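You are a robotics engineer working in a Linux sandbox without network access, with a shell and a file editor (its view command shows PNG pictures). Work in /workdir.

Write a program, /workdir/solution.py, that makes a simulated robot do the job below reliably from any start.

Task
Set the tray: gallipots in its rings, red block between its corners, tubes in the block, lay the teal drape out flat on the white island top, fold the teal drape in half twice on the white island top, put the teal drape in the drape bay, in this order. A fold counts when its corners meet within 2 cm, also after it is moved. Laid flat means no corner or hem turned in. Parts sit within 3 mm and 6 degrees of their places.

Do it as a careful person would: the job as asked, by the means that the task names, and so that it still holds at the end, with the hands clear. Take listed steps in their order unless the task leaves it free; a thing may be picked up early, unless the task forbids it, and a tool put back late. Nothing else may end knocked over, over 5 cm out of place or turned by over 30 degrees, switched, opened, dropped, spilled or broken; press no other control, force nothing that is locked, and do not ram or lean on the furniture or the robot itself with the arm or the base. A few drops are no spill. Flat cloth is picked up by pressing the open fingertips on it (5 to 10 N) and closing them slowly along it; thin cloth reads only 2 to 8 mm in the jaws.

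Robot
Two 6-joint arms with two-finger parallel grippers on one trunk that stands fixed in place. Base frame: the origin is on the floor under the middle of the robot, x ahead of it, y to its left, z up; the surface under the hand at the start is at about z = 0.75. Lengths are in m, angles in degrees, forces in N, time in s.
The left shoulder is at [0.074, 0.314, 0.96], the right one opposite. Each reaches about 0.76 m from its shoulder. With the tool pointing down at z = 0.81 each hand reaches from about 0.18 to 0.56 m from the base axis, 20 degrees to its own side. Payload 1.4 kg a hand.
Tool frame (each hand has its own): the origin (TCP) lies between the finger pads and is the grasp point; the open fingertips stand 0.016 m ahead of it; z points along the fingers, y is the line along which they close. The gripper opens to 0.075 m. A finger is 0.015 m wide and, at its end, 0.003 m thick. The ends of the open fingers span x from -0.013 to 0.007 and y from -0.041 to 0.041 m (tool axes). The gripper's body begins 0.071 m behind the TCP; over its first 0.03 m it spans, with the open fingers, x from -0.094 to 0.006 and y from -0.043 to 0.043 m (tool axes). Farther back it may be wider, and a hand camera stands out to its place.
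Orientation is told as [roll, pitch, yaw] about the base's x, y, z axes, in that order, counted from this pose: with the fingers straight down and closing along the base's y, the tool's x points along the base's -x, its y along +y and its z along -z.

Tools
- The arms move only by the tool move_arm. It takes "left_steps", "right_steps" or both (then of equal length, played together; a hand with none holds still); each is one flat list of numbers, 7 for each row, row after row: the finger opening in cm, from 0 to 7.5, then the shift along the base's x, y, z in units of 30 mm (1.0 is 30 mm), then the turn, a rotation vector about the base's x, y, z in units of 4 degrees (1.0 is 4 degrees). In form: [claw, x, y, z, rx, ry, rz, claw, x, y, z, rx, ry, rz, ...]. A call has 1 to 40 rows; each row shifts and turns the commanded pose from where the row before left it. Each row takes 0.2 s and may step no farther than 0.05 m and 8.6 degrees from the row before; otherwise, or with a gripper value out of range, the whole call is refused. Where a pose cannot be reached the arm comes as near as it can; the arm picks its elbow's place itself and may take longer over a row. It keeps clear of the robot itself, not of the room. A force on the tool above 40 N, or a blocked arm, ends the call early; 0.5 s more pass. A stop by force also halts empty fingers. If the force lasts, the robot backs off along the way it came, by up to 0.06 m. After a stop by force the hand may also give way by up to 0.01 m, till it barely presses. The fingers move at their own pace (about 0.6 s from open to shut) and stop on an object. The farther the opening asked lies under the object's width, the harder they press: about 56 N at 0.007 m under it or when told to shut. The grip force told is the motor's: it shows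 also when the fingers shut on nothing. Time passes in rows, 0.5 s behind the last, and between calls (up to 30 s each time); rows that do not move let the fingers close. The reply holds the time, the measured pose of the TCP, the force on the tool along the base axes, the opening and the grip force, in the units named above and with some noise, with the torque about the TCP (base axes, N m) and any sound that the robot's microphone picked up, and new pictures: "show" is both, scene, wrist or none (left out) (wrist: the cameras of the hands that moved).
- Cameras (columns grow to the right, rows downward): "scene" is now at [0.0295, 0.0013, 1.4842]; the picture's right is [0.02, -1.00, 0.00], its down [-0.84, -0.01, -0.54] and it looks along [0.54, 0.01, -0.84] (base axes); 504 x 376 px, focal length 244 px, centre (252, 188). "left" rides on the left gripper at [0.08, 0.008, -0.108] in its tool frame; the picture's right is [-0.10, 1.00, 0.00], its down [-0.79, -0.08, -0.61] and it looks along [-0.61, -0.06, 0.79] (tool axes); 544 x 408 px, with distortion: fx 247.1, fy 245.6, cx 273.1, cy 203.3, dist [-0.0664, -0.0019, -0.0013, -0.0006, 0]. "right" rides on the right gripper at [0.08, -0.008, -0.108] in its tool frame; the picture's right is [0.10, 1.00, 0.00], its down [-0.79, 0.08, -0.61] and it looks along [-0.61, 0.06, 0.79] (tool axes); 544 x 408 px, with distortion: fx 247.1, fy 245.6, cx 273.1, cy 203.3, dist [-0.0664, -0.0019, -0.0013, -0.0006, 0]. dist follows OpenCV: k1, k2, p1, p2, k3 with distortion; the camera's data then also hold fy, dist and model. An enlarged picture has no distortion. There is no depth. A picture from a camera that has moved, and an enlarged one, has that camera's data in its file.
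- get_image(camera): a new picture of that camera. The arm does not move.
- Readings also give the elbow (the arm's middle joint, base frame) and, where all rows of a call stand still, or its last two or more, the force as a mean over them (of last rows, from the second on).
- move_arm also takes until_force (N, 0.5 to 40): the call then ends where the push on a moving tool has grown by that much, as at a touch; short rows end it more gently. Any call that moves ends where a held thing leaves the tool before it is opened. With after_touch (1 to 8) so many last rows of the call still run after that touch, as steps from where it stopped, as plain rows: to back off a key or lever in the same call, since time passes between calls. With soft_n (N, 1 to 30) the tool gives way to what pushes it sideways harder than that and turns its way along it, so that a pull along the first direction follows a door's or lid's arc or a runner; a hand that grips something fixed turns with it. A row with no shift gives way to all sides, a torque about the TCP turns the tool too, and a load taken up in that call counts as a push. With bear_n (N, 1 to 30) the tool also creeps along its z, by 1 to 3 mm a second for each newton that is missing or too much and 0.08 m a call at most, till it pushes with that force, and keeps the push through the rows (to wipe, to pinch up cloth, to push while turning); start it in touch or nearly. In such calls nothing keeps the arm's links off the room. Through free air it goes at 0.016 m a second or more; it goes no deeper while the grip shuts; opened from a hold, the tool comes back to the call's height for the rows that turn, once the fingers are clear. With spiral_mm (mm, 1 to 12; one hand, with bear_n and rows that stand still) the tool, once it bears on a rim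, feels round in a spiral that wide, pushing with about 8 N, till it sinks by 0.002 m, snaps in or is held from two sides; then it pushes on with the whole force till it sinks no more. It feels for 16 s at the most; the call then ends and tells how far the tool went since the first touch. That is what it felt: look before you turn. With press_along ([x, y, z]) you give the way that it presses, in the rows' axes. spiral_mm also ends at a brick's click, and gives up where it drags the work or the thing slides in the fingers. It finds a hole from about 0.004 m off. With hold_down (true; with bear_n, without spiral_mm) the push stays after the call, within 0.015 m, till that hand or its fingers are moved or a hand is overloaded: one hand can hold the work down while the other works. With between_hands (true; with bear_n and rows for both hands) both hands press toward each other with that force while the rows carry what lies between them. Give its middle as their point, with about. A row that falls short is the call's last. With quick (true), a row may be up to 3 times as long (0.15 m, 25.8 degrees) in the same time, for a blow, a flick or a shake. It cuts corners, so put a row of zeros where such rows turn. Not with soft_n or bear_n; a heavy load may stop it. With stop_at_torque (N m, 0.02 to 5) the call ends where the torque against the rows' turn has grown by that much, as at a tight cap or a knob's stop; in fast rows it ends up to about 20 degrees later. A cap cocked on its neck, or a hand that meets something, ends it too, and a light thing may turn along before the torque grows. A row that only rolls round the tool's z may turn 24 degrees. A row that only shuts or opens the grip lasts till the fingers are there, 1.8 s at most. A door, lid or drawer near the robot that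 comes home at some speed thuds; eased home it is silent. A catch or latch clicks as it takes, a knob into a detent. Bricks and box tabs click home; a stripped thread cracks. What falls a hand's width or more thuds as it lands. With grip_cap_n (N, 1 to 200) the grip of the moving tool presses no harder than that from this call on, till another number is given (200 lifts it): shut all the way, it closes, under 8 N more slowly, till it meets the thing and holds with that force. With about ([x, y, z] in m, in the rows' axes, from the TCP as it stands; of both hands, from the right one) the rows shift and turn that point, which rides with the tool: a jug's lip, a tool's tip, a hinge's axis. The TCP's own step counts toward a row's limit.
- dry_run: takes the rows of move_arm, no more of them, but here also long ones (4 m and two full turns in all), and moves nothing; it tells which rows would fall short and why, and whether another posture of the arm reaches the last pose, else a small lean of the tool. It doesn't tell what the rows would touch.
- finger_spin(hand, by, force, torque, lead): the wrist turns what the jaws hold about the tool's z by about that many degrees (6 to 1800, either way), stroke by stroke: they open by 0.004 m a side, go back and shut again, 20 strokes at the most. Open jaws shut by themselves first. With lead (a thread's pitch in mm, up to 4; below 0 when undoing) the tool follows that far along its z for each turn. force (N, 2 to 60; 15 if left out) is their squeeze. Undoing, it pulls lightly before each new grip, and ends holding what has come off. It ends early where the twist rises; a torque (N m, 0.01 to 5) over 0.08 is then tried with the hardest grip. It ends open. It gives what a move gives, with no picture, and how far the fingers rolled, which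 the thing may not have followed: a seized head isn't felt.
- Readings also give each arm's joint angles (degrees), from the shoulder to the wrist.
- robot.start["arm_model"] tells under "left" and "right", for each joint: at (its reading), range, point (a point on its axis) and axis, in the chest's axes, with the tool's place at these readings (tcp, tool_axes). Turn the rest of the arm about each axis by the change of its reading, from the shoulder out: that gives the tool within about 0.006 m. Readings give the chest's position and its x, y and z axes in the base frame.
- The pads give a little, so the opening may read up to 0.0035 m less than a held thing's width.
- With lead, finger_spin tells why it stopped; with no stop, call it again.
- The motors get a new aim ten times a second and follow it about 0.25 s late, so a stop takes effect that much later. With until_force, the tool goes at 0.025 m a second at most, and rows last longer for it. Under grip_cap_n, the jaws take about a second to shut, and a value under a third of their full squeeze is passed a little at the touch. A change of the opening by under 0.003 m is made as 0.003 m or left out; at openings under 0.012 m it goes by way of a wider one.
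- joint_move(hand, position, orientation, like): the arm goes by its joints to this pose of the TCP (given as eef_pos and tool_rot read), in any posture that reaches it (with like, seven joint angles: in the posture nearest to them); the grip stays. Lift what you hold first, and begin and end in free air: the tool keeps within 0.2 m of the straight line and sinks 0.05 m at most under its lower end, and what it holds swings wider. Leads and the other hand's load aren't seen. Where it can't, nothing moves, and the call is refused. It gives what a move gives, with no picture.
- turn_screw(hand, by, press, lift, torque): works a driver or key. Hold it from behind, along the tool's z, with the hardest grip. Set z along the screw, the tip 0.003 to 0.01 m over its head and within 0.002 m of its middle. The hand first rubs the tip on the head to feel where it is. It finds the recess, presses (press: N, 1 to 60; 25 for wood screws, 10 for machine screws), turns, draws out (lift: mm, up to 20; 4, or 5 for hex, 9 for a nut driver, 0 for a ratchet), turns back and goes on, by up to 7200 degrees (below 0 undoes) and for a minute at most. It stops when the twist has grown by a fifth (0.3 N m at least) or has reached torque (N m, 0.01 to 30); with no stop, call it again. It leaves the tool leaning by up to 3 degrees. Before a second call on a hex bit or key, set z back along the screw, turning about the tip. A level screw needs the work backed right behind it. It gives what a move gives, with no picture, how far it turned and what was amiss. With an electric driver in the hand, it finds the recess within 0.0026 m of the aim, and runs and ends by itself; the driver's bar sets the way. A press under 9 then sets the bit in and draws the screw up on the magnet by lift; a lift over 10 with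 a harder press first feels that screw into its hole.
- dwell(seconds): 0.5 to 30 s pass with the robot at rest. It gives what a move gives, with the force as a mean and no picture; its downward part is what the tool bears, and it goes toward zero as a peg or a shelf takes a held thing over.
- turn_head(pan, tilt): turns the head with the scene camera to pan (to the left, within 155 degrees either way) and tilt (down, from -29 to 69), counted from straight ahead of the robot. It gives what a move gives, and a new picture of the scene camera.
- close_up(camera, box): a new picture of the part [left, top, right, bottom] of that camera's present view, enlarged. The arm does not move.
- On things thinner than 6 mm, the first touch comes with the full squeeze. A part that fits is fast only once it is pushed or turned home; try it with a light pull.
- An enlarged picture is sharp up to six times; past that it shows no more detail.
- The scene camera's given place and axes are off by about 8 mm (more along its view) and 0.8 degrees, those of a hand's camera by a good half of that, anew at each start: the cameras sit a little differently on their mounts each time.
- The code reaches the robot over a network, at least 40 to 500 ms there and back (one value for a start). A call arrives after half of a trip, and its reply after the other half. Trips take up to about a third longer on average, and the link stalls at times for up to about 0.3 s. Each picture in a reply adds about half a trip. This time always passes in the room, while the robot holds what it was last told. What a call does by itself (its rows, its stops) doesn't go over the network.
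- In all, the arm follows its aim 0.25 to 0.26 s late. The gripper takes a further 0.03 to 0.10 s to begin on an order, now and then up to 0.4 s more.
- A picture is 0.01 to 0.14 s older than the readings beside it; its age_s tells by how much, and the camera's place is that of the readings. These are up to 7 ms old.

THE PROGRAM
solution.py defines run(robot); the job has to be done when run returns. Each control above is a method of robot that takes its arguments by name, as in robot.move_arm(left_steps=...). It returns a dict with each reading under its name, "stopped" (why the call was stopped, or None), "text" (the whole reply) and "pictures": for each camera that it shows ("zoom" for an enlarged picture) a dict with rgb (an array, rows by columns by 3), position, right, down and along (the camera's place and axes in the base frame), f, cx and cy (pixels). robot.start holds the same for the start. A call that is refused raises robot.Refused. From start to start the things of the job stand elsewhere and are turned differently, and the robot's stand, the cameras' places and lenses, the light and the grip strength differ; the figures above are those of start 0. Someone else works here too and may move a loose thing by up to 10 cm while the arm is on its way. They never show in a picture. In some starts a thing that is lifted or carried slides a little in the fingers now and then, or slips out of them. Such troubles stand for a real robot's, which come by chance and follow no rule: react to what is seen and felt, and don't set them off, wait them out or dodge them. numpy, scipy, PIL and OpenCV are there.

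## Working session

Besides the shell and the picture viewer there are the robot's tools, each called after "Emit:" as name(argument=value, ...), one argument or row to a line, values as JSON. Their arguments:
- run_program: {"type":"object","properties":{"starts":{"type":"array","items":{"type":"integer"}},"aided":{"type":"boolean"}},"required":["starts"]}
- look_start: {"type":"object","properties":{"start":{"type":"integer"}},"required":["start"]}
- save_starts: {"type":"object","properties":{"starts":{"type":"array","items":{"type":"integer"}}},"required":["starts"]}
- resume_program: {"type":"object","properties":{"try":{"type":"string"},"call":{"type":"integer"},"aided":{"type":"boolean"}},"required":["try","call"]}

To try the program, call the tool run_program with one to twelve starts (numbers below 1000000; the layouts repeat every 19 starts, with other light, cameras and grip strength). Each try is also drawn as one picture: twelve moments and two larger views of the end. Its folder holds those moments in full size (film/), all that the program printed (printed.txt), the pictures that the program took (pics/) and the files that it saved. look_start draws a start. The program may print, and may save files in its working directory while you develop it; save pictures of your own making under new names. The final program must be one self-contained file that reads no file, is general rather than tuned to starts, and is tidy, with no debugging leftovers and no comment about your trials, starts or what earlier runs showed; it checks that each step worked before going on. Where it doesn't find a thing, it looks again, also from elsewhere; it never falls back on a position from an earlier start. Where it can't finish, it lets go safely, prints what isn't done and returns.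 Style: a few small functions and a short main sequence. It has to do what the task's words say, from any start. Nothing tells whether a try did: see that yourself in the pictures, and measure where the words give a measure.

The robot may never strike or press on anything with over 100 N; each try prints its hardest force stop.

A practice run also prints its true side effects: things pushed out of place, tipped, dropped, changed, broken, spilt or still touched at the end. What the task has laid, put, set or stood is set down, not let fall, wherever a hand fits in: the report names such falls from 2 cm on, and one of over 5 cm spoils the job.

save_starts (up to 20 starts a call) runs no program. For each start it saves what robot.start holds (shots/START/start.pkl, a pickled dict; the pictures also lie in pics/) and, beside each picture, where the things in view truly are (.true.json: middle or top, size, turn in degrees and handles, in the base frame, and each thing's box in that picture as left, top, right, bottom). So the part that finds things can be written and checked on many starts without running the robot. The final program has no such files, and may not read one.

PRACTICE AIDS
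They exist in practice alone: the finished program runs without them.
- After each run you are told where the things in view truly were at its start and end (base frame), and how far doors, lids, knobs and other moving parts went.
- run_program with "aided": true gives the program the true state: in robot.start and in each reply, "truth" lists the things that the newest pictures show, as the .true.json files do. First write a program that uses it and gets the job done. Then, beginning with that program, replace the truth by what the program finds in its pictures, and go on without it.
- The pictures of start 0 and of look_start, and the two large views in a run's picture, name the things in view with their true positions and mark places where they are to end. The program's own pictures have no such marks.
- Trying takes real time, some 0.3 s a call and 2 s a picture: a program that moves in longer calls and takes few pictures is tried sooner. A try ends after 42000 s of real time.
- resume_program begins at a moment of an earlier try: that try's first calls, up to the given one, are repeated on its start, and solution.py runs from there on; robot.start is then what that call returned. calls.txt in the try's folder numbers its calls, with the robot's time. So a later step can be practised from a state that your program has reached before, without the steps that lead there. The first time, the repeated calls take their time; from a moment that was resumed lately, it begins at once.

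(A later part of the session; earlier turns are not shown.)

```bash
cd /workdir && cat dev/p4_drape_sight.py; cat dev/d0.py; cat dev/e28.py; cat dev/dbg.py; cat b.sh; cat r.sh; cat tmp/k.sh
```

```text
# ---------------------------------------------------------------- seeing the drape

CLOTH = TOP + 0.002                # height of the drape's hems
DRAPE = np.array([0.412, 0.353])    # its length and width


def teal_mask(view):
    """The drape's pixels, with those that its sheen makes pale."""
    red, green, blue = colours(view)
    hue, strength = (blue < 1.12 * green) & (blue > red), (green - red - 4) / (green + red + 1)
    _, labels = cv2.connectedComponents((hue & (strength > 0.075)).astype(np.uint8))
    sure = np.bincount(labels[hue & (strength > 0.22)], minlength=labels.max() + 1)
    return (sure > np.maximum(20, 0.02 * np.bincount(labels.ravel())))[labels] & (labels > 0)


def teal_outline(view, z=CLOTH):
    """Points along the drape's outline, where it shows against something light."""
    mask = teal_mask(view)
    if mask.sum() < 100:
        return np.zeros((0, 3))
    pixels = outline(view, mask, view.rgb[..., 0])
    lightest = cv2.dilate(colours(view)[0], np.ones((7, 7)))[tuple(np.round(pixels).astype(int).T[::-1])]
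    return view.on_level(pixels[lightest > 1.3 * np.median(view.rgb[..., 0][mask]) + 15], z)


def flat_points(points):
    return np.asarray(points, np.float32)[:, :2].copy()


def survey_drape(rig):
    """The drape's outline in an enlarged picture from the head."""
    for view in head_views(rig):
        patches = [view.on_level(pixels_of(blob), CLOTH) for blob in blobs(teal_mask(view), 300)]
        patch = next((patch for patch in patches if np.linalg.norm(patch.mean(0)[:2]) < 0.85), None)
        if patch is not None and view.shows(view.project(patch)).all():
            hull = cv2.convexHull(flat_points(patch))
            points = teal_outline(rig.zoom(np.vstack([patch + [0.03, 0.03, 0], patch - [0.03, 0.03, 0]])))
            points = points[[cv2.pointPolygonTest(hull, point, True) > -0.015 for point in flat_points(points)]]
            if len(points) > 100:
                return points
    raise Failed("the drape was not found")


def near_hem(points):
    """The left and right ends of the widest side that faces the robot and is about straight."""
    hull = cv2.approxPolyDP(cv2.convexHull(flat_points(points)), 0.005, True)[:, 0]
    hull = np.c_[hull, np.full(len(hull), CLOTH)]
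    sides = [(a, b) for a in hull for b in hull
             if a[1] > b[1] and ((a - hull) @ np.cross(unit(a - b), UP)).max() < 0.022]
    return max(sides, key=lambda side: side[0][1] - side[1][1])


def four_corners(points):
    """The corners of an outline: near left, near right, far right and far left."""
    yaw = wrapped(cv2.minAreaRect(flat_points(points))[2], 90)
    return np.array([points[(points @ toward(yaw + angle)).argmax()] for angle in (135, 225, 315, 45)])


def side_lengths(corners):
    return np.linalg.norm(corners - np.roll(corners, -1, axis=0), axis=1)


def sight_corner(points, guess, along, inward, doubt):
    """The corner of an outline, near the guess, from which its sides run these two ways; or None."""
    near = points[np.linalg.norm((points - guess)[:, :2], axis=1) < doubt + 0.015]
    if not len(near):
        return None
    tip = corner = near[(near @ (along + inward)).argmin()]
    for way, across in ((along, inward), (inward, along)):
        run, aside = (points - tip) @ way, (points - tip) @ across
        aside = aside[(np.abs(run - 0.02) < 0.011) & (np.abs(aside) < 0.6 * run)]
        if len(aside) < 3:
            return None
        corner = corner + across * np.median(aside)
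    return corner if apart(corner, guess) < doubt else None


def sight_hem(points, guess, inward):
    """The point of an outline that lies straight in or out from the guess; or None."""
    depth, aside = (points - guess) @ inward, (points - guess) @ np.cross(UP, inward)
    depth = depth[(np.abs(aside) < 0.025) & (np.abs(depth) < 0.03)]
    return guess + inward * np.median(depth) if len(depth) >= 6 else None


def has_size(points, sides, play):
    """Whether an outline is a rectangle with these sides, ahead and across, so that nothing is turned in or out."""
    corners = four_corners(points)
    polygon = flat_points(corners)
    astray = np.percentile([abs(cv2.pointPolygonTest(polygon, point, True)) for point in flat_points(points)], 99)
    log('NOTE size', ((side_lengths(corners) - np.tile(sides[::-1], 2)) * 1000).round(), round(astray * 1000))
    return max(*np.abs(side_lengths(corners) - np.tile(sides[::-1], 2)), astray) < play
STEP=[0]; AT=['start']; FREE=[None]; TIPS=[None]
def begin(robot):
    if robot.start['time']>1:
        rig,st=restore(robot); STEP[0]=st.get('step',0); AT[0]=st['name']; return rig,st['tray']
    rig=Rig(robot); tray=get_bearings(rig)
    log('tray',tray[:3,3],heading(tray[:3,0]),TRUTH['transfer tray'][0]['centre'],rig.head_errors)
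    dump(rig,'cal',tray=tray); return rig,tray
def probe(rig,name): log('NOTE probe',name); snap(rig)
def set_tubes(rig,tray):
    rim=np.vstack([np.linspace(a,b,16) for a,b in zip(TRAY_RIM,np.roll(TRAY_RIM,1,0))])
    for a in rig.arms: a.obstacles=np.vstack([np.c_[placed(tray,rim)-UP*0.008,np.full(64,0.014)],[[*placed(tray,CORNERS+[0,s,z]),0.016] for s in(-0.015,0.015) for z in (0.072,0.05)]])
NAMES={GALLIPOT:'steel gallipot',BLOCK:'red tube block',TUBE:'flushing tube'}
def check(part,tray,pose):
    if not TRUTH: return
    O=level(np.array(TRUTH['transfer tray'][0]['centre'])+[-0.1277,-0.0012,0],FLOOR); c=placed(np.linalg.inv(tray)@pose,UP*part.size[2]/2)
    if part is TUBE: O=np.array(TRUTH['red tube block'][0]['centre'])-UP*0.014-CORNERS
    t=min(TRUTH[NAMES[part]],key=lambda t:np.linalg.norm(t['centre']-O-c))
    log('NOTE    true-est',((t['centre']-O-c)*1000).round(1),'tilt',t['tilt'])
def guarded(f):
    def run(robot):
        try: f(robot)
        except Exception as e:
            import traceback; log('NOTE FAILED',repr(e),[(fr.name,fr.lineno) for fr in traceback.extract_tb(e.__traceback__)])
    return run
def mm(v): return (np.asarray(v)*1000).round().astype(int).tolist()
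def pairs(rig,name,ps=((0,3),(1,2))):
    c=corners(rig); log('NOTE',name,[mm(c[a]-c[b]) for a,b in ps],'max',int(1000*max(np.linalg.norm(c[a]-c[b]) for a,b in (ps if len(ps)==2 else [(i,j) for i in range(4) for j in range(i)])))); return c
FOUR=((0,3),(1,3),(2,3)); TWO=((0,3),(1,2))
def note_free(hold,corner,free):
    if not TRUTH: return
    c=np.array(TRUTH['teal drape'][0]['own_corners']); true=c[np.linalg.norm(c-free[hold],axis=1).argmin()]
    log('NOTE free',hold.arm.side,None if corner is None else (mm((corner-free[hold])[:2]),mm((corner-true)[:2])))
def report(rig,name,tray,ps=((0,3),(1,2))):
    pts=survey_drape(rig); log('NOTE sides',mm(side_lengths(four_corners(pts)))); pairs(None,name,ps); dump(rig,name,tray=tray,step=STEP[0]+1)
def note_release(rig,ends):
    if TRUTH: corners(rig)
    f=FREE[0]; FREE[0]=None
    log('NOTE release',[(mm(h.tip-(f[h] if f else 0)),'took',mm([h.taken,h.reach]),'z',h.arm.pose[:3,2].round(2).tolist(),'y',h.arm.pose[:3,1].round(2).tolist()) for h in ends])
P=dict(yaw=90,r2=0.018,spread=0.015,r1=0.015,d2=0.014,deep=0.021,H=0.03,back=0.008); P['in']=0.003
def cloth_chain(rig,tray,last=99):
    steps=[('flat',lambda:(spread(rig,tray),smooth(rig)),((0,1),(3,2))),('fold1',lambda:fold_once(rig,tray),TWO),('pressed',lambda:press_crease(rig),TWO),('turned',lambda:turn_strip(rig,tray),TWO),
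      ('fold2',lambda:fold_again(rig,tray),FOUR),('pressed2',lambda:press_crease(rig),FOUR),('turned2',lambda:turn_packet(rig,tray),FOUR),('bay',lambda:stow(rig,tray),FOUR)]
    for k in range(STEP[0],min(last,len(steps))):
        STEP[0]=k; name,f,ps=steps[k]; f(); report(rig,name,tray,ps)
        if name in ('flat','fold1','fold2','bay'): log('PEEK',_N[0])
def stage_note(rig,holds):
    if STEP[0]!=4: return
    c=corners(rig); log('NOTE key BC',mm(c[1]-c[2]),'AD',mm(c[0]-c[3])[:2])
    p=rig.right.point; r=0.06; log('PEEKW',rig.zoom(p+np.array([[r,r,0],[-r,-r,0],[r,-r,-r],[-r,r,-r]]),rig.right).n)
def side_look(rig,p,yaw=90,r=0.08):
    a=rig.right; pose,=easiest(a,([viewing_pose(p,yaw+dy,lean,0.17)] for dy in (0,-15,-30,-45,-60) for lean in (45,35,25)))
    rig.travel({a:pose}); log('PEEK',rig.zoom(p+np.array([[r,0,0],[-r,0,0],[0,0,0.03],[0,-0.03,0]]),a).n); rest(rig,[a])
LAYOUTS={0: [0.434, -0.245], 1: [0.413, -0.225], 2: [0.353, -0.274], 3: [0.429, -0.178], 4: [0.443, -0.259], 5: [0.461, -0.187], 6: [0.432, -0.176], 7: [0.428, -0.198], 8: [0.418, -0.247], 9: [0.462, -0.344], 10: [0.485, -0.261], 11: [0.469, -0.171], 12: [0.436, -0.18], 13: [0.36, -0.146], 14: [0.379, -0.332], 15: [0.414, -0.339], 16: [0.407, -0.274], 17: [0.376, -0.252], 18: [0.411, -0.253]}
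def layout(robot):
    c=np.array([t for t in robot.start['truth'] if t['name']=='teal drape'][0]['centre'][:2])
    return min(LAYOUTS,key=lambda k:np.linalg.norm(c-LAYOUTS[k]))
@guarded
def run(robot):
    rig,tray=begin(robot); set_tubes(rig,tray); cloth_chain(rig,tray)

# ---- development only
import builtins, pickle, time
np.set_printoptions(precision=4,suppress=True,linewidth=200)
_LOG=open("log.txt","w")
def log(*a): builtins.print(*a,file=_LOG,flush=True)
TRUTH={}
_call=Rig.call
_N=[0]
_T=[time.process_time()]
def call(self,tool,**kw):
    cpu=time.process_time()-_T[0]
    r=_call(self,tool,**kw); _N[0]+=1; _T[0]=time.process_time()
    if r.get('truth'):
        names={t['name'] for t in r['truth']}
        for n in names: TRUTH[n]=[t for t in r['truth'] if t['name']==n]
    s=f"#{_N[0]} {tool} t={r.get('time')}"+(f" cpu={cpu:.1f}" if cpu>1 else '')
    for a in self.arms:
        if a.side+'_steps' in kw:
            e=''
            if hasattr(a,'goal'): e='err '+str(((a.forward(a.angles)[0]-a.forward(a.goal)[0])[:3,3]*1000).round(1))+str(np.degrees(a.angles-a.goal).round(1))
            s+=f" | {a.side[0]} n={len(kw[a.side+'_steps'])//7} at {a.point} {e} F{a.force} w={a.width} g={r[a.side+'_grasp_force']}"
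    s+=' '+str({k:v for k,v in kw.items() if not k.endswith('_steps')} or '')
    extra=[l for l in r['text'].split('\n') if not l.startswith(('time','left_','right_','chest','head','left joints','right joints')) and 'times; it has' not in l]
    log(s,*extra)
    return r
Rig.call=call
_view=Rig.view
VIEWS=[]
def view(self,picture,arm=None):
    v=_view(self,picture,arm); v.n=_N[0]
    pickle.dump(dict(n=_N[0],picture={k:x for k,x in picture.items()},pose=v.pose,side=arm and arm.side,tool=arm.pose if arm else None,width=arm.width if arm else None,arms=[a.pose for a in self.arms],state=[{k:x for k,x in a.__dict__.items()} for a in self.arms],head=self.head_errors,cast=self.casts[arm.side if arm else 'scene'],truth=dict(TRUTH)),open(f'view_{_N[0]:03d}.pkl','wb'))
    return v
Rig.view=view
def dump(rig,name,**extra):
    pickle.dump(dict(arms=[{k:v for k,v in a.__dict__.items()} for a in rig.arms],head=rig.head_errors,casts=rig.casts,eyes=[(rig.eyes[a][0].pose,rig.eyes[a][0].lens,rig.eyes[a][0].dist,rig.eyes[a][0].size,rig.eyes[a][1]) for a in rig.arms],n=_N[0],**extra),open(name+'.pkl','wb'))
    log('DUMP',name,'at call',_N[0])
def drape_truth(rig):
    t=TRUTH.get('teal drape')
    if t: log('DRAPE',{k:v for k,v in t[0].items() if k not in('name','corners')}); return np.array(t[0]['own_corners'])

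def restore(robot):
    import base64
    sts=[pickle.loads(base64.b64decode(x)) for x in STATE]
    st=min(sts,key=lambda st:sum(np.abs(np.radians(robot.start[d['side']+'_joint angles'])[JOINTS]-d['angles']).sum() for d in st['arms'])+abs(st['time']-robot.start['time'])*(0.01 if st['time'] else 0))
    rig=Rig.__new__(Rig); rig.robot=robot; rig.arms=[]
    for d in st['arms']:
        a=Arm.__new__(Arm); a.obstacles=np.zeros((0,4)); a.__dict__.update(d); rig.arms.append(a)
    rig.left,rig.right=rig.arms; rig.head_errors=st['head']; _N[0]=st['n']
    rig.casts=st.get('casts') or {c:np.ones(3) for c in('scene','left','right')}
    rig.eyes={}
    for a,e in zip(rig.arms,st.get('eyes',[None,None])):
        if e is None: rig.eyes[a]=(rig.look(a),a.pose); continue
        v=View.__new__(View); v.pose,v.lens,v.dist,v.size=e[:4]; rig.eyes[a]=(v,e[4])
    rig.look()
    return rig,st
def corners(rig=None):
    if rig: rig.look()
    t=TRUTH['teal drape'][0]; c=np.array(t['own_corners'])
    log('DRAPE',(c[:,:3]*1000).round().astype(int).tolist(),{k:v for k,v in t.items() if k not in('name','corners','own_corners','box','centre','size')})
    return c
def snap(rig,pts=None):
    c=corners(rig) if pts is None else pts
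    m=np.array(TRUTH['teal drape'][0]['centre']); pts=np.vstack([c,m])
    return rig.zoom(np.vstack([pts+[0.06,0.06,0],pts-[0.06,0.06,0]]))

_clear=Rig.clearance
def clearance(self,aims):
    c=_clear(self,aims)
    if c<0.03: log('NOTE clearance',round(c,3))
    return c
Rig.clearance=clearance
#!/bin/bash
# development build: parts + debug hooks + experiment
cd /workdir; cat dev/p[0-9]_*.py dev/dbg.py "$@" > solution.py; python3 -m py_compile solution.py && python3 tmp/undef.py solution.py && date
#!/bin/bash
# resume build: r.sh 065_2:fold1,065_0:flat files...
cd /workdir; python3 - "$1" <<'PY'
import sys,base64,pickle,re
L=[]
for item in sys.argv[1].split(','):
    r,d=item.split(':'); r=r.replace('_','_start')
    st=pickle.load(open(f'runs/{r}/{d}.pkl','rb')); st['name']=d
    st['time']=float(re.search(rf"^{st['n']} ([0-9.]+)",open(f'runs/{r}/calls.txt').read(),re.M).group(1))
    L.append(base64.b64encode(pickle.dumps(st))); print(r,d,'call',st['n'],st['time'])
open('tmp/state.py','w').write(f'STATE={L!r}\n')
PY
shift; ./b.sh tmp/state.py "$@"
#!/bin/bash
# k.sh RUN.. : one-line digest of reports
cd /workdir; for r in "$@"; do for d in runs/$r*; do echo -n "${d#runs/}: "; grep -E "^NOTE .*(max [0-9]|FAILED|^NOTE (layers|key))|^NOTE (layers|key)|DUMP|stopped|left the" $d/log.txt | sed -E 's/NOTE //; s/DUMP [a-z0-9]* at call /@/; s/, / /g; s/ \| .* (stopped in)/ \1/; s/\[\(.run.*\((.[a-z_]*. [0-9]*)\) \((.[a-z_]*. [0-9]*)\)\]/\1 \2/' | cut -c1-150 | tr '\n' ';' ; echo; done; done
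```

```bash
cd /workdir && cat dev/p2_calib.py
```

```text
# ---------------------------------------------------------------- outlines and shapes

def colours(view, blur=0.7):
    return cv2.split(cv2.GaussianBlur(view.rgb, (0, 0), blur))


def grown(mask, pixels):
    return cv2.dilate(mask.astype(np.uint8), np.ones((3, 3)), iterations=int(pixels)) > 0


def blobs(mask, least=10):
    """The connected parts of a mask, largest first."""
    count, labels, stats, _ = cv2.connectedComponentsWithStats(mask.astype(np.uint8))
    areas = stats[1:, cv2.CC_STAT_AREA]
    return [labels == index + 1 for index in np.argsort(-areas)[:40] if areas[index] >= least]


def pixels_of(mask):
    return np.argwhere(mask)[:, ::-1]


def outline(view, mask, shade):
    """Pixels round a mask, each moved to where the shade rises most steeply outwards."""
    contours = cv2.findContours(mask.astype(np.uint8), cv2.RETR_LIST, cv2.CHAIN_APPROX_NONE)[0]
    pixels = np.vstack([contour[:, 0] for contour in contours if len(contour) > 10] + [np.zeros((0, 2), int)])
    if not len(pixels):
        return pixels
    pixels = pixels[::1 + len(pixels) // 1500]
    soft = cv2.GaussianBlur(mask.astype(np.float32), (0, 0), 1.2)
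    slope = np.stack([cv2.Sobel(soft, -1, 1, 0), cv2.Sobel(soft, -1, 0, 1)], axis=-1)
    out = -unit(slope[pixels[:, 1], pixels[:, 0]] + 1e-6)
    steps = np.arange(-2.5, 4.1, 0.25)
    profile = sample(shade, pixels[:, None] + out[:, None] * steps[:, None])
    rise = profile[:, 4:] - profile[:, :-4]
    best, top = rise.argmax(1), rise.max(1)
    weight = np.maximum(rise - 0.6 * top[:, None], 0) * (np.abs(np.arange(rise.shape[1]) - best[:, None]) < 7)
    pixels = pixels + out * (weight @ steps[2:-2] / (weight.sum(1) + 1e-9))[:, None]
    return pixels[(top > 6) & (best > 0) & (best < rise.shape[1] - 1) & view.shows(pixels)]


def box_distance(x, y, half_x, half_y):
    dx, dy = np.abs(x) - half_x, np.abs(y) - half_y
    return np.hypot(np.maximum(dx, 0), np.maximum(dy, 0)) + np.minimum(np.maximum(dx, dy), 0)


def robust_fit(misses, start, sizes, scales):
    """Least squares that heeds outliers less and less."""
    for scale in scales:
        fit = least_squares(misses, start, loss="cauchy", f_scale=scale, x_scale=sizes, max_nfev=30)
        start = fit.x
    return fit


# ---------------------------------------------------------------- the tray's blue marks

# The tray's frame lies on its floor, in the middle of the row of marks, x towards the drape bay.
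RINGS = np.array([[0, 0.0894, 0], [0, 0.0194, 0]])
CORNERS = np.array([0, -0.0738, 0])
MARK_HEIGHT = 0.006
BAY = np.array([0.186, 0, 0])
TRAY_RIM = np.array([[-0.057, 0.13, 0.016], [-0.057, -0.13, 0.016], [0.313, -0.13, 0.016], [0.313, 0.13, 0.016]])


def marks_distance(points):
    """Distance of tray points from the rings and corners, which both widen towards their tops."""
    x, y, z = points.T
    flare = 0.0016 * np.maximum(0, 2 * z / MARK_HEIGHT - 1)
    radius = np.minimum(*[np.hypot(x, y - ring[1]) for ring in RINGS])
    x, y = np.abs(x) - 0.0199, np.abs(y - CORNERS[1]) - 0.0341
    wall, leg = (0.0031 - flare) / 2, 0.00665
    return np.minimum.reduce([np.maximum(radius - 0.0249, 0.0208 + flare - radius),
                              box_distance(x + wall, y + leg, wall, leg), box_distance(x + leg, y + wall, leg, wall)])


def marks_misses(camera, rays):
    """How far rays from a camera, posed in the tray's frame, are from grazing the marks."""
    rays = rays @ camera[:3, :3].T
    return np.min([marks_distance(meet_level(camera[:3, 3], rays, z)) for z in np.linspace(0, MARK_HEIGHT, 5)], axis=0)


def blue_mask(view):
    red, green, blue = colours(view)
    blueness = (blue - red) / (blue + red + 8)
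    sure = (blueness > 0.28) & (blue > green * 1.15) & (blue - red > 20)
    maybe = ((blueness > 0.17) & (blue > green * 1.05)) | (red < 22)
    return cv2.morphologyEx((maybe & grown(sure, max(3, view.lens[0, 0] / 60))).astype(np.uint8),
                            cv2.MORPH_CLOSE, np.ones((3, 3))) > 0


def tray_frame(place):
    return frame(level(place, FLOOR), turn(UP * place[2]))


def grid_of(xs, ys, z):
    return np.stack([*np.meshgrid(xs, ys, indexing="ij"), np.full((len(xs), len(ys)), z)], axis=-1)


def search_tray(view):
    """Where a whole picture shows the marks, as x, y and turn, or None."""
    red, _, blue = colours(view, 0.5)
    grid = grid_of(np.arange(0.1, 0.75, 0.002), np.arange(-0.5, 0.65, 0.002), FLOOR + MARK_HEIGHT / 2)
    blueness = view.sample(np.clip((blue - red) / (blue + red + 30), 0, 0.3), grid)
    patch = grid_of(np.arange(-35, 36) * 0.002, np.arange(-70, 71) * 0.002, 0.0)
    best = (0.45, None)
    for yaw in np.radians(np.arange(-30, 31, 3)):
        marks = marks_distance(patch.reshape(-1, 3) @ turn(UP * yaw)).reshape(patch.shape[:2]) < 0.0005
        match = cv2.matchTemplate(blueness, cv2.GaussianBlur(marks.astype(np.float32), (0, 0), 1.3),
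                                  cv2.TM_CCOEFF_NORMED)
        row, column = np.unravel_index(match.argmax(), match.shape)
        if match.max() > best[0]:
            best = (match.max(), np.r_[grid[row + 35, column + 70, :2], yaw])
    return best[1]


def sight_marks(view, tray, doubt=0.06, hidden=None):
    """The camera's pose in the tray's frame and the covariance of that finding, or None."""
    pixels = outline(view, blue_mask(view), view.rgb[..., 0] * 0.8 + view.rgb[..., 1] * 0.2)
    if hidden is not None:
        pixels = pixels[~hidden[tuple(np.round(pixels).astype(int).T[::-1])]]
    guess, rays = np.linalg.inv(tray) @ view.pose, view.local_rays(pixels)
    points = meet_level(guess[:3, 3], rays @ guess[:3, :3].T, 0.003)
    near = marks_distance(points) < doubt + 0.005
    rays, points = rays[near], points[near][::1 + near.sum() // 100]
    if len(rays) < 120:
        return None

    def camera(twist):
        return frame(twist[:3], turn(twist[3:])) @ guess

    def misses(twist, skip, stiffness):
        pose = camera(twist)
        return np.r_[marks_misses(pose, rays[::skip]) * guess[2, 3] / pose[2, 3], twist[2:] * [4, 1, 1, 1] * stiffness]

    def mismatch(twist):
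        return np.clip(marks_distance(points @ turn(twist[3:]).T + twist[:3]), 0, 0.006).sum()
    shifts, starts = np.arange(-doubt, doubt + 1e-6, 0.005), []
    for start in sorted((np.array([x, y, 0, 0, 0, yaw * doubt]) for x in shifts for y in shifts for yaw in (-1.2, 0, 1.2)),
                        key=mismatch):
        if len(starts) < 3 and all(np.linalg.norm((start - other)[:2]) > 0.012 for other in starts):
            starts.append(start)
    sizes = [0.002] * 3 + [0.02] * 3
    rough = min((robust_fit(lambda twist: misses(twist, 4, 0.002 / doubt), start, sizes, [0.006, 0.002])
                 for start in starts), key=lambda fit: fit.cost)
    fit = robust_fit(lambda twist: misses(twist, 1, 0.0003 / doubt), rough.x, sizes, [0.001, 0.0004])
    blur = max(0.0007, 0.8 * np.linalg.norm(guess[:3, 3]) / view.lens[0, 0])
    if np.percentile(np.abs(fit.fun), 70) > blur or np.linalg.norm(fit.x[3:]) > 0.17 or abs(fit.x[2]) > 0.03:
        return None
    return camera(fit.x), np.linalg.inv(fit.jac.T @ fit.jac + 1e-9 * np.eye(6)) * 0.0008 ** 2


def sight_fingertips(view, arm):
    """Rays to the two open fingertips in the camera's axes, or None."""
    shade, tips = cv2.GaussianBlur(view.rgb.max(2), (0, 0), 0.7), []
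    for column, row in view.project(placed(arm.pose, FINGERTIPS)).astype(int):
        part = cv2.resize(shade[row - 35:row + 45, column - 30:column + 30], None, fx=4, fy=4,
                          interpolation=cv2.INTER_CUBIC)
        dark, bright = np.percentile(part[-40:], 15), np.median(part[:60])
        finger = [blob for blob in blobs(part < dark + 0.4 * (bright - dark)) if blob[-1].any()]
        if bright < 2 * dark or not finger:
            return None
        columns, rows = pixels_of(finger[0]).T
        tips.append([column - 30.4 + columns[rows < rows.min() + 8].mean() / 4, row - 35.4 + rows.min() / 4])
    return unit(view.local_rays(tips))


FINGERTIPS = np.array([[0.003, 0.0392, 0.0155], [0.003, -0.0392, 0.0155]])
ARM_DOUBT = np.r_[np.radians([0.6, 0.6, 0.8, 3, 3, 3]), [0.005] * 3, np.radians([0.45] * 3)]
HEAD_DOUBT = np.r_[0.006, 0.006, 0.012, np.radians([0.8] * 3)]
SIGHT_DOUBT = np.r_[[0.001] * 3, np.radians([0.2] * 3)]


def calibrate(rig, place, sightings, fingertips):
    """Finds the tray's place and the errors of arms and cameras that agree with all sightings."""
    owners = {rig.left: slice(3, 15), rig.right: slice(15, 27), None: slice(27, 33)}
    doubts = np.r_[ARM_DOUBT, ARM_DOUBT, HEAD_DOUBT]
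    weights = [np.linalg.cholesky(np.linalg.inv(spread + np.diag(SIGHT_DOUBT ** 2))).T for *_, spread in sightings]

    def misses(values):
        found = [values[3:] / doubts]
        for (arm, view, camera, _), weight in zip(sightings, weights):
            twist = np.linalg.inv(tray_frame(values)) @ view.correct(view.told, values[owners[arm]])
            found.append(weight @ gap(np.eye(4), twist @ np.linalg.inv(camera)))
        for arm, on_tool, rays in fingertips:
            mount = values[owners[arm]][6:]
            expected = placed(np.linalg.inv(shifted(on_tool, mount[:3], mount[3:])), FINGERTIPS)
            found.append(np.ravel(unit(expected) - rays) / 0.003)
        return np.concatenate(found)
    values = least_squares(misses, np.r_[place, np.zeros(30)], loss="soft_l1", f_scale=2, x_scale=0.01).x
    for arm in rig.arms:
        arm.offsets, arm.mount = np.split(values[owners[arm]], 2)
    rig.head_errors = values[owners[None]]
    rig.scene.refresh()
    return tray_frame(values)


def rest_pose(arm):
    side = np.sign(arm.points[0, 1])
    return hand_pose([0.17, side * 0.53, 0.94], side * 50)


def viewing_pose(point, yaw, lean, distance):
    """A hand pose from which the camera sees the point above the fingertips."""
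    pose = hand_pose(point, yaw, lean)
    eye, sight = np.array([0.08, 0, -0.108]), unit(np.array([-0.22, 0, 0.97]))
    return shifted(pose, -pose[:3, :3] @ (eye + sight * distance))


def head_views(rig):
    """Whole pictures from the head, first towards the middle of the work and then round about."""
    for pan, tilt in ((-6, 58), (-30, 55), (20, 55), (0, 45)):
        rig.scene = rig.view(rig.call("turn_head", pan=pan, tilt=tilt)["pictures"]["scene"])
        yield rig.scene


def get_bearings(rig):
    """Finds the tray, and learns from its marks how the cameras and the hands really stand."""
    rig.travel({arm: rest_pose(arm) for arm in rig.arms})
    place = next((place for place in map(search_tray, head_views(rig)) if place is not None), None)
    if place is None:
        raise Failed("the tray's marks were not found")
    tray, sightings, fingertips = tray_frame(place), [], []
    view = rig.zoom(placed(tray, [[-0.04, 0.14, 0], [0.04, -0.14, 0]]))
    seen = sight_marks(view, tray, 0.015)
    if not seen:
        raise Failed("the tray's marks were not made out")
    sightings.append((None, view, *seen))
    for arm in rig.arms:
        wanted, middle = len(sightings) + 4, arm.bearing(tray[:3, 3]) * 0.7
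        for yaw, lean, distance in ((-40, 10, 0.24), (0, 0, 0.18), (40, 15, 0.22), (0, 28, 0.2),
                                    (-20, 20, 0.26), (20, 10, 0.26)):
            poses = (viewing_pose(placed(tray, [0, -0.002 * more, 0]), middle + yaw, lean + more, distance)
                     for more in range(0, 36, 4))
            pose = next((pose for pose in poses if arm.reaches(pose)), None)
            if pose is None:
                continue
            rig.travel({arm: pose})
            view = rig.look(arm)
            seen, tips = sight_marks(view, tray), sight_fingertips(view, arm)
            if seen:
                sightings.append((arm, view, *seen))
            if tips is not None:
                fingertips.append((arm, np.linalg.inv(arm.told) @ view.told, tips))
            if len(sightings) == wanted:
                break
        if len(sightings) < wanted - 2:
            raise Failed(f"the {arm.side} hand's camera did not find the tray's marks")
        rig.travel({arm: rest_pose(arm)})
    return calibrate(rig, place, sightings, fingertips)
```

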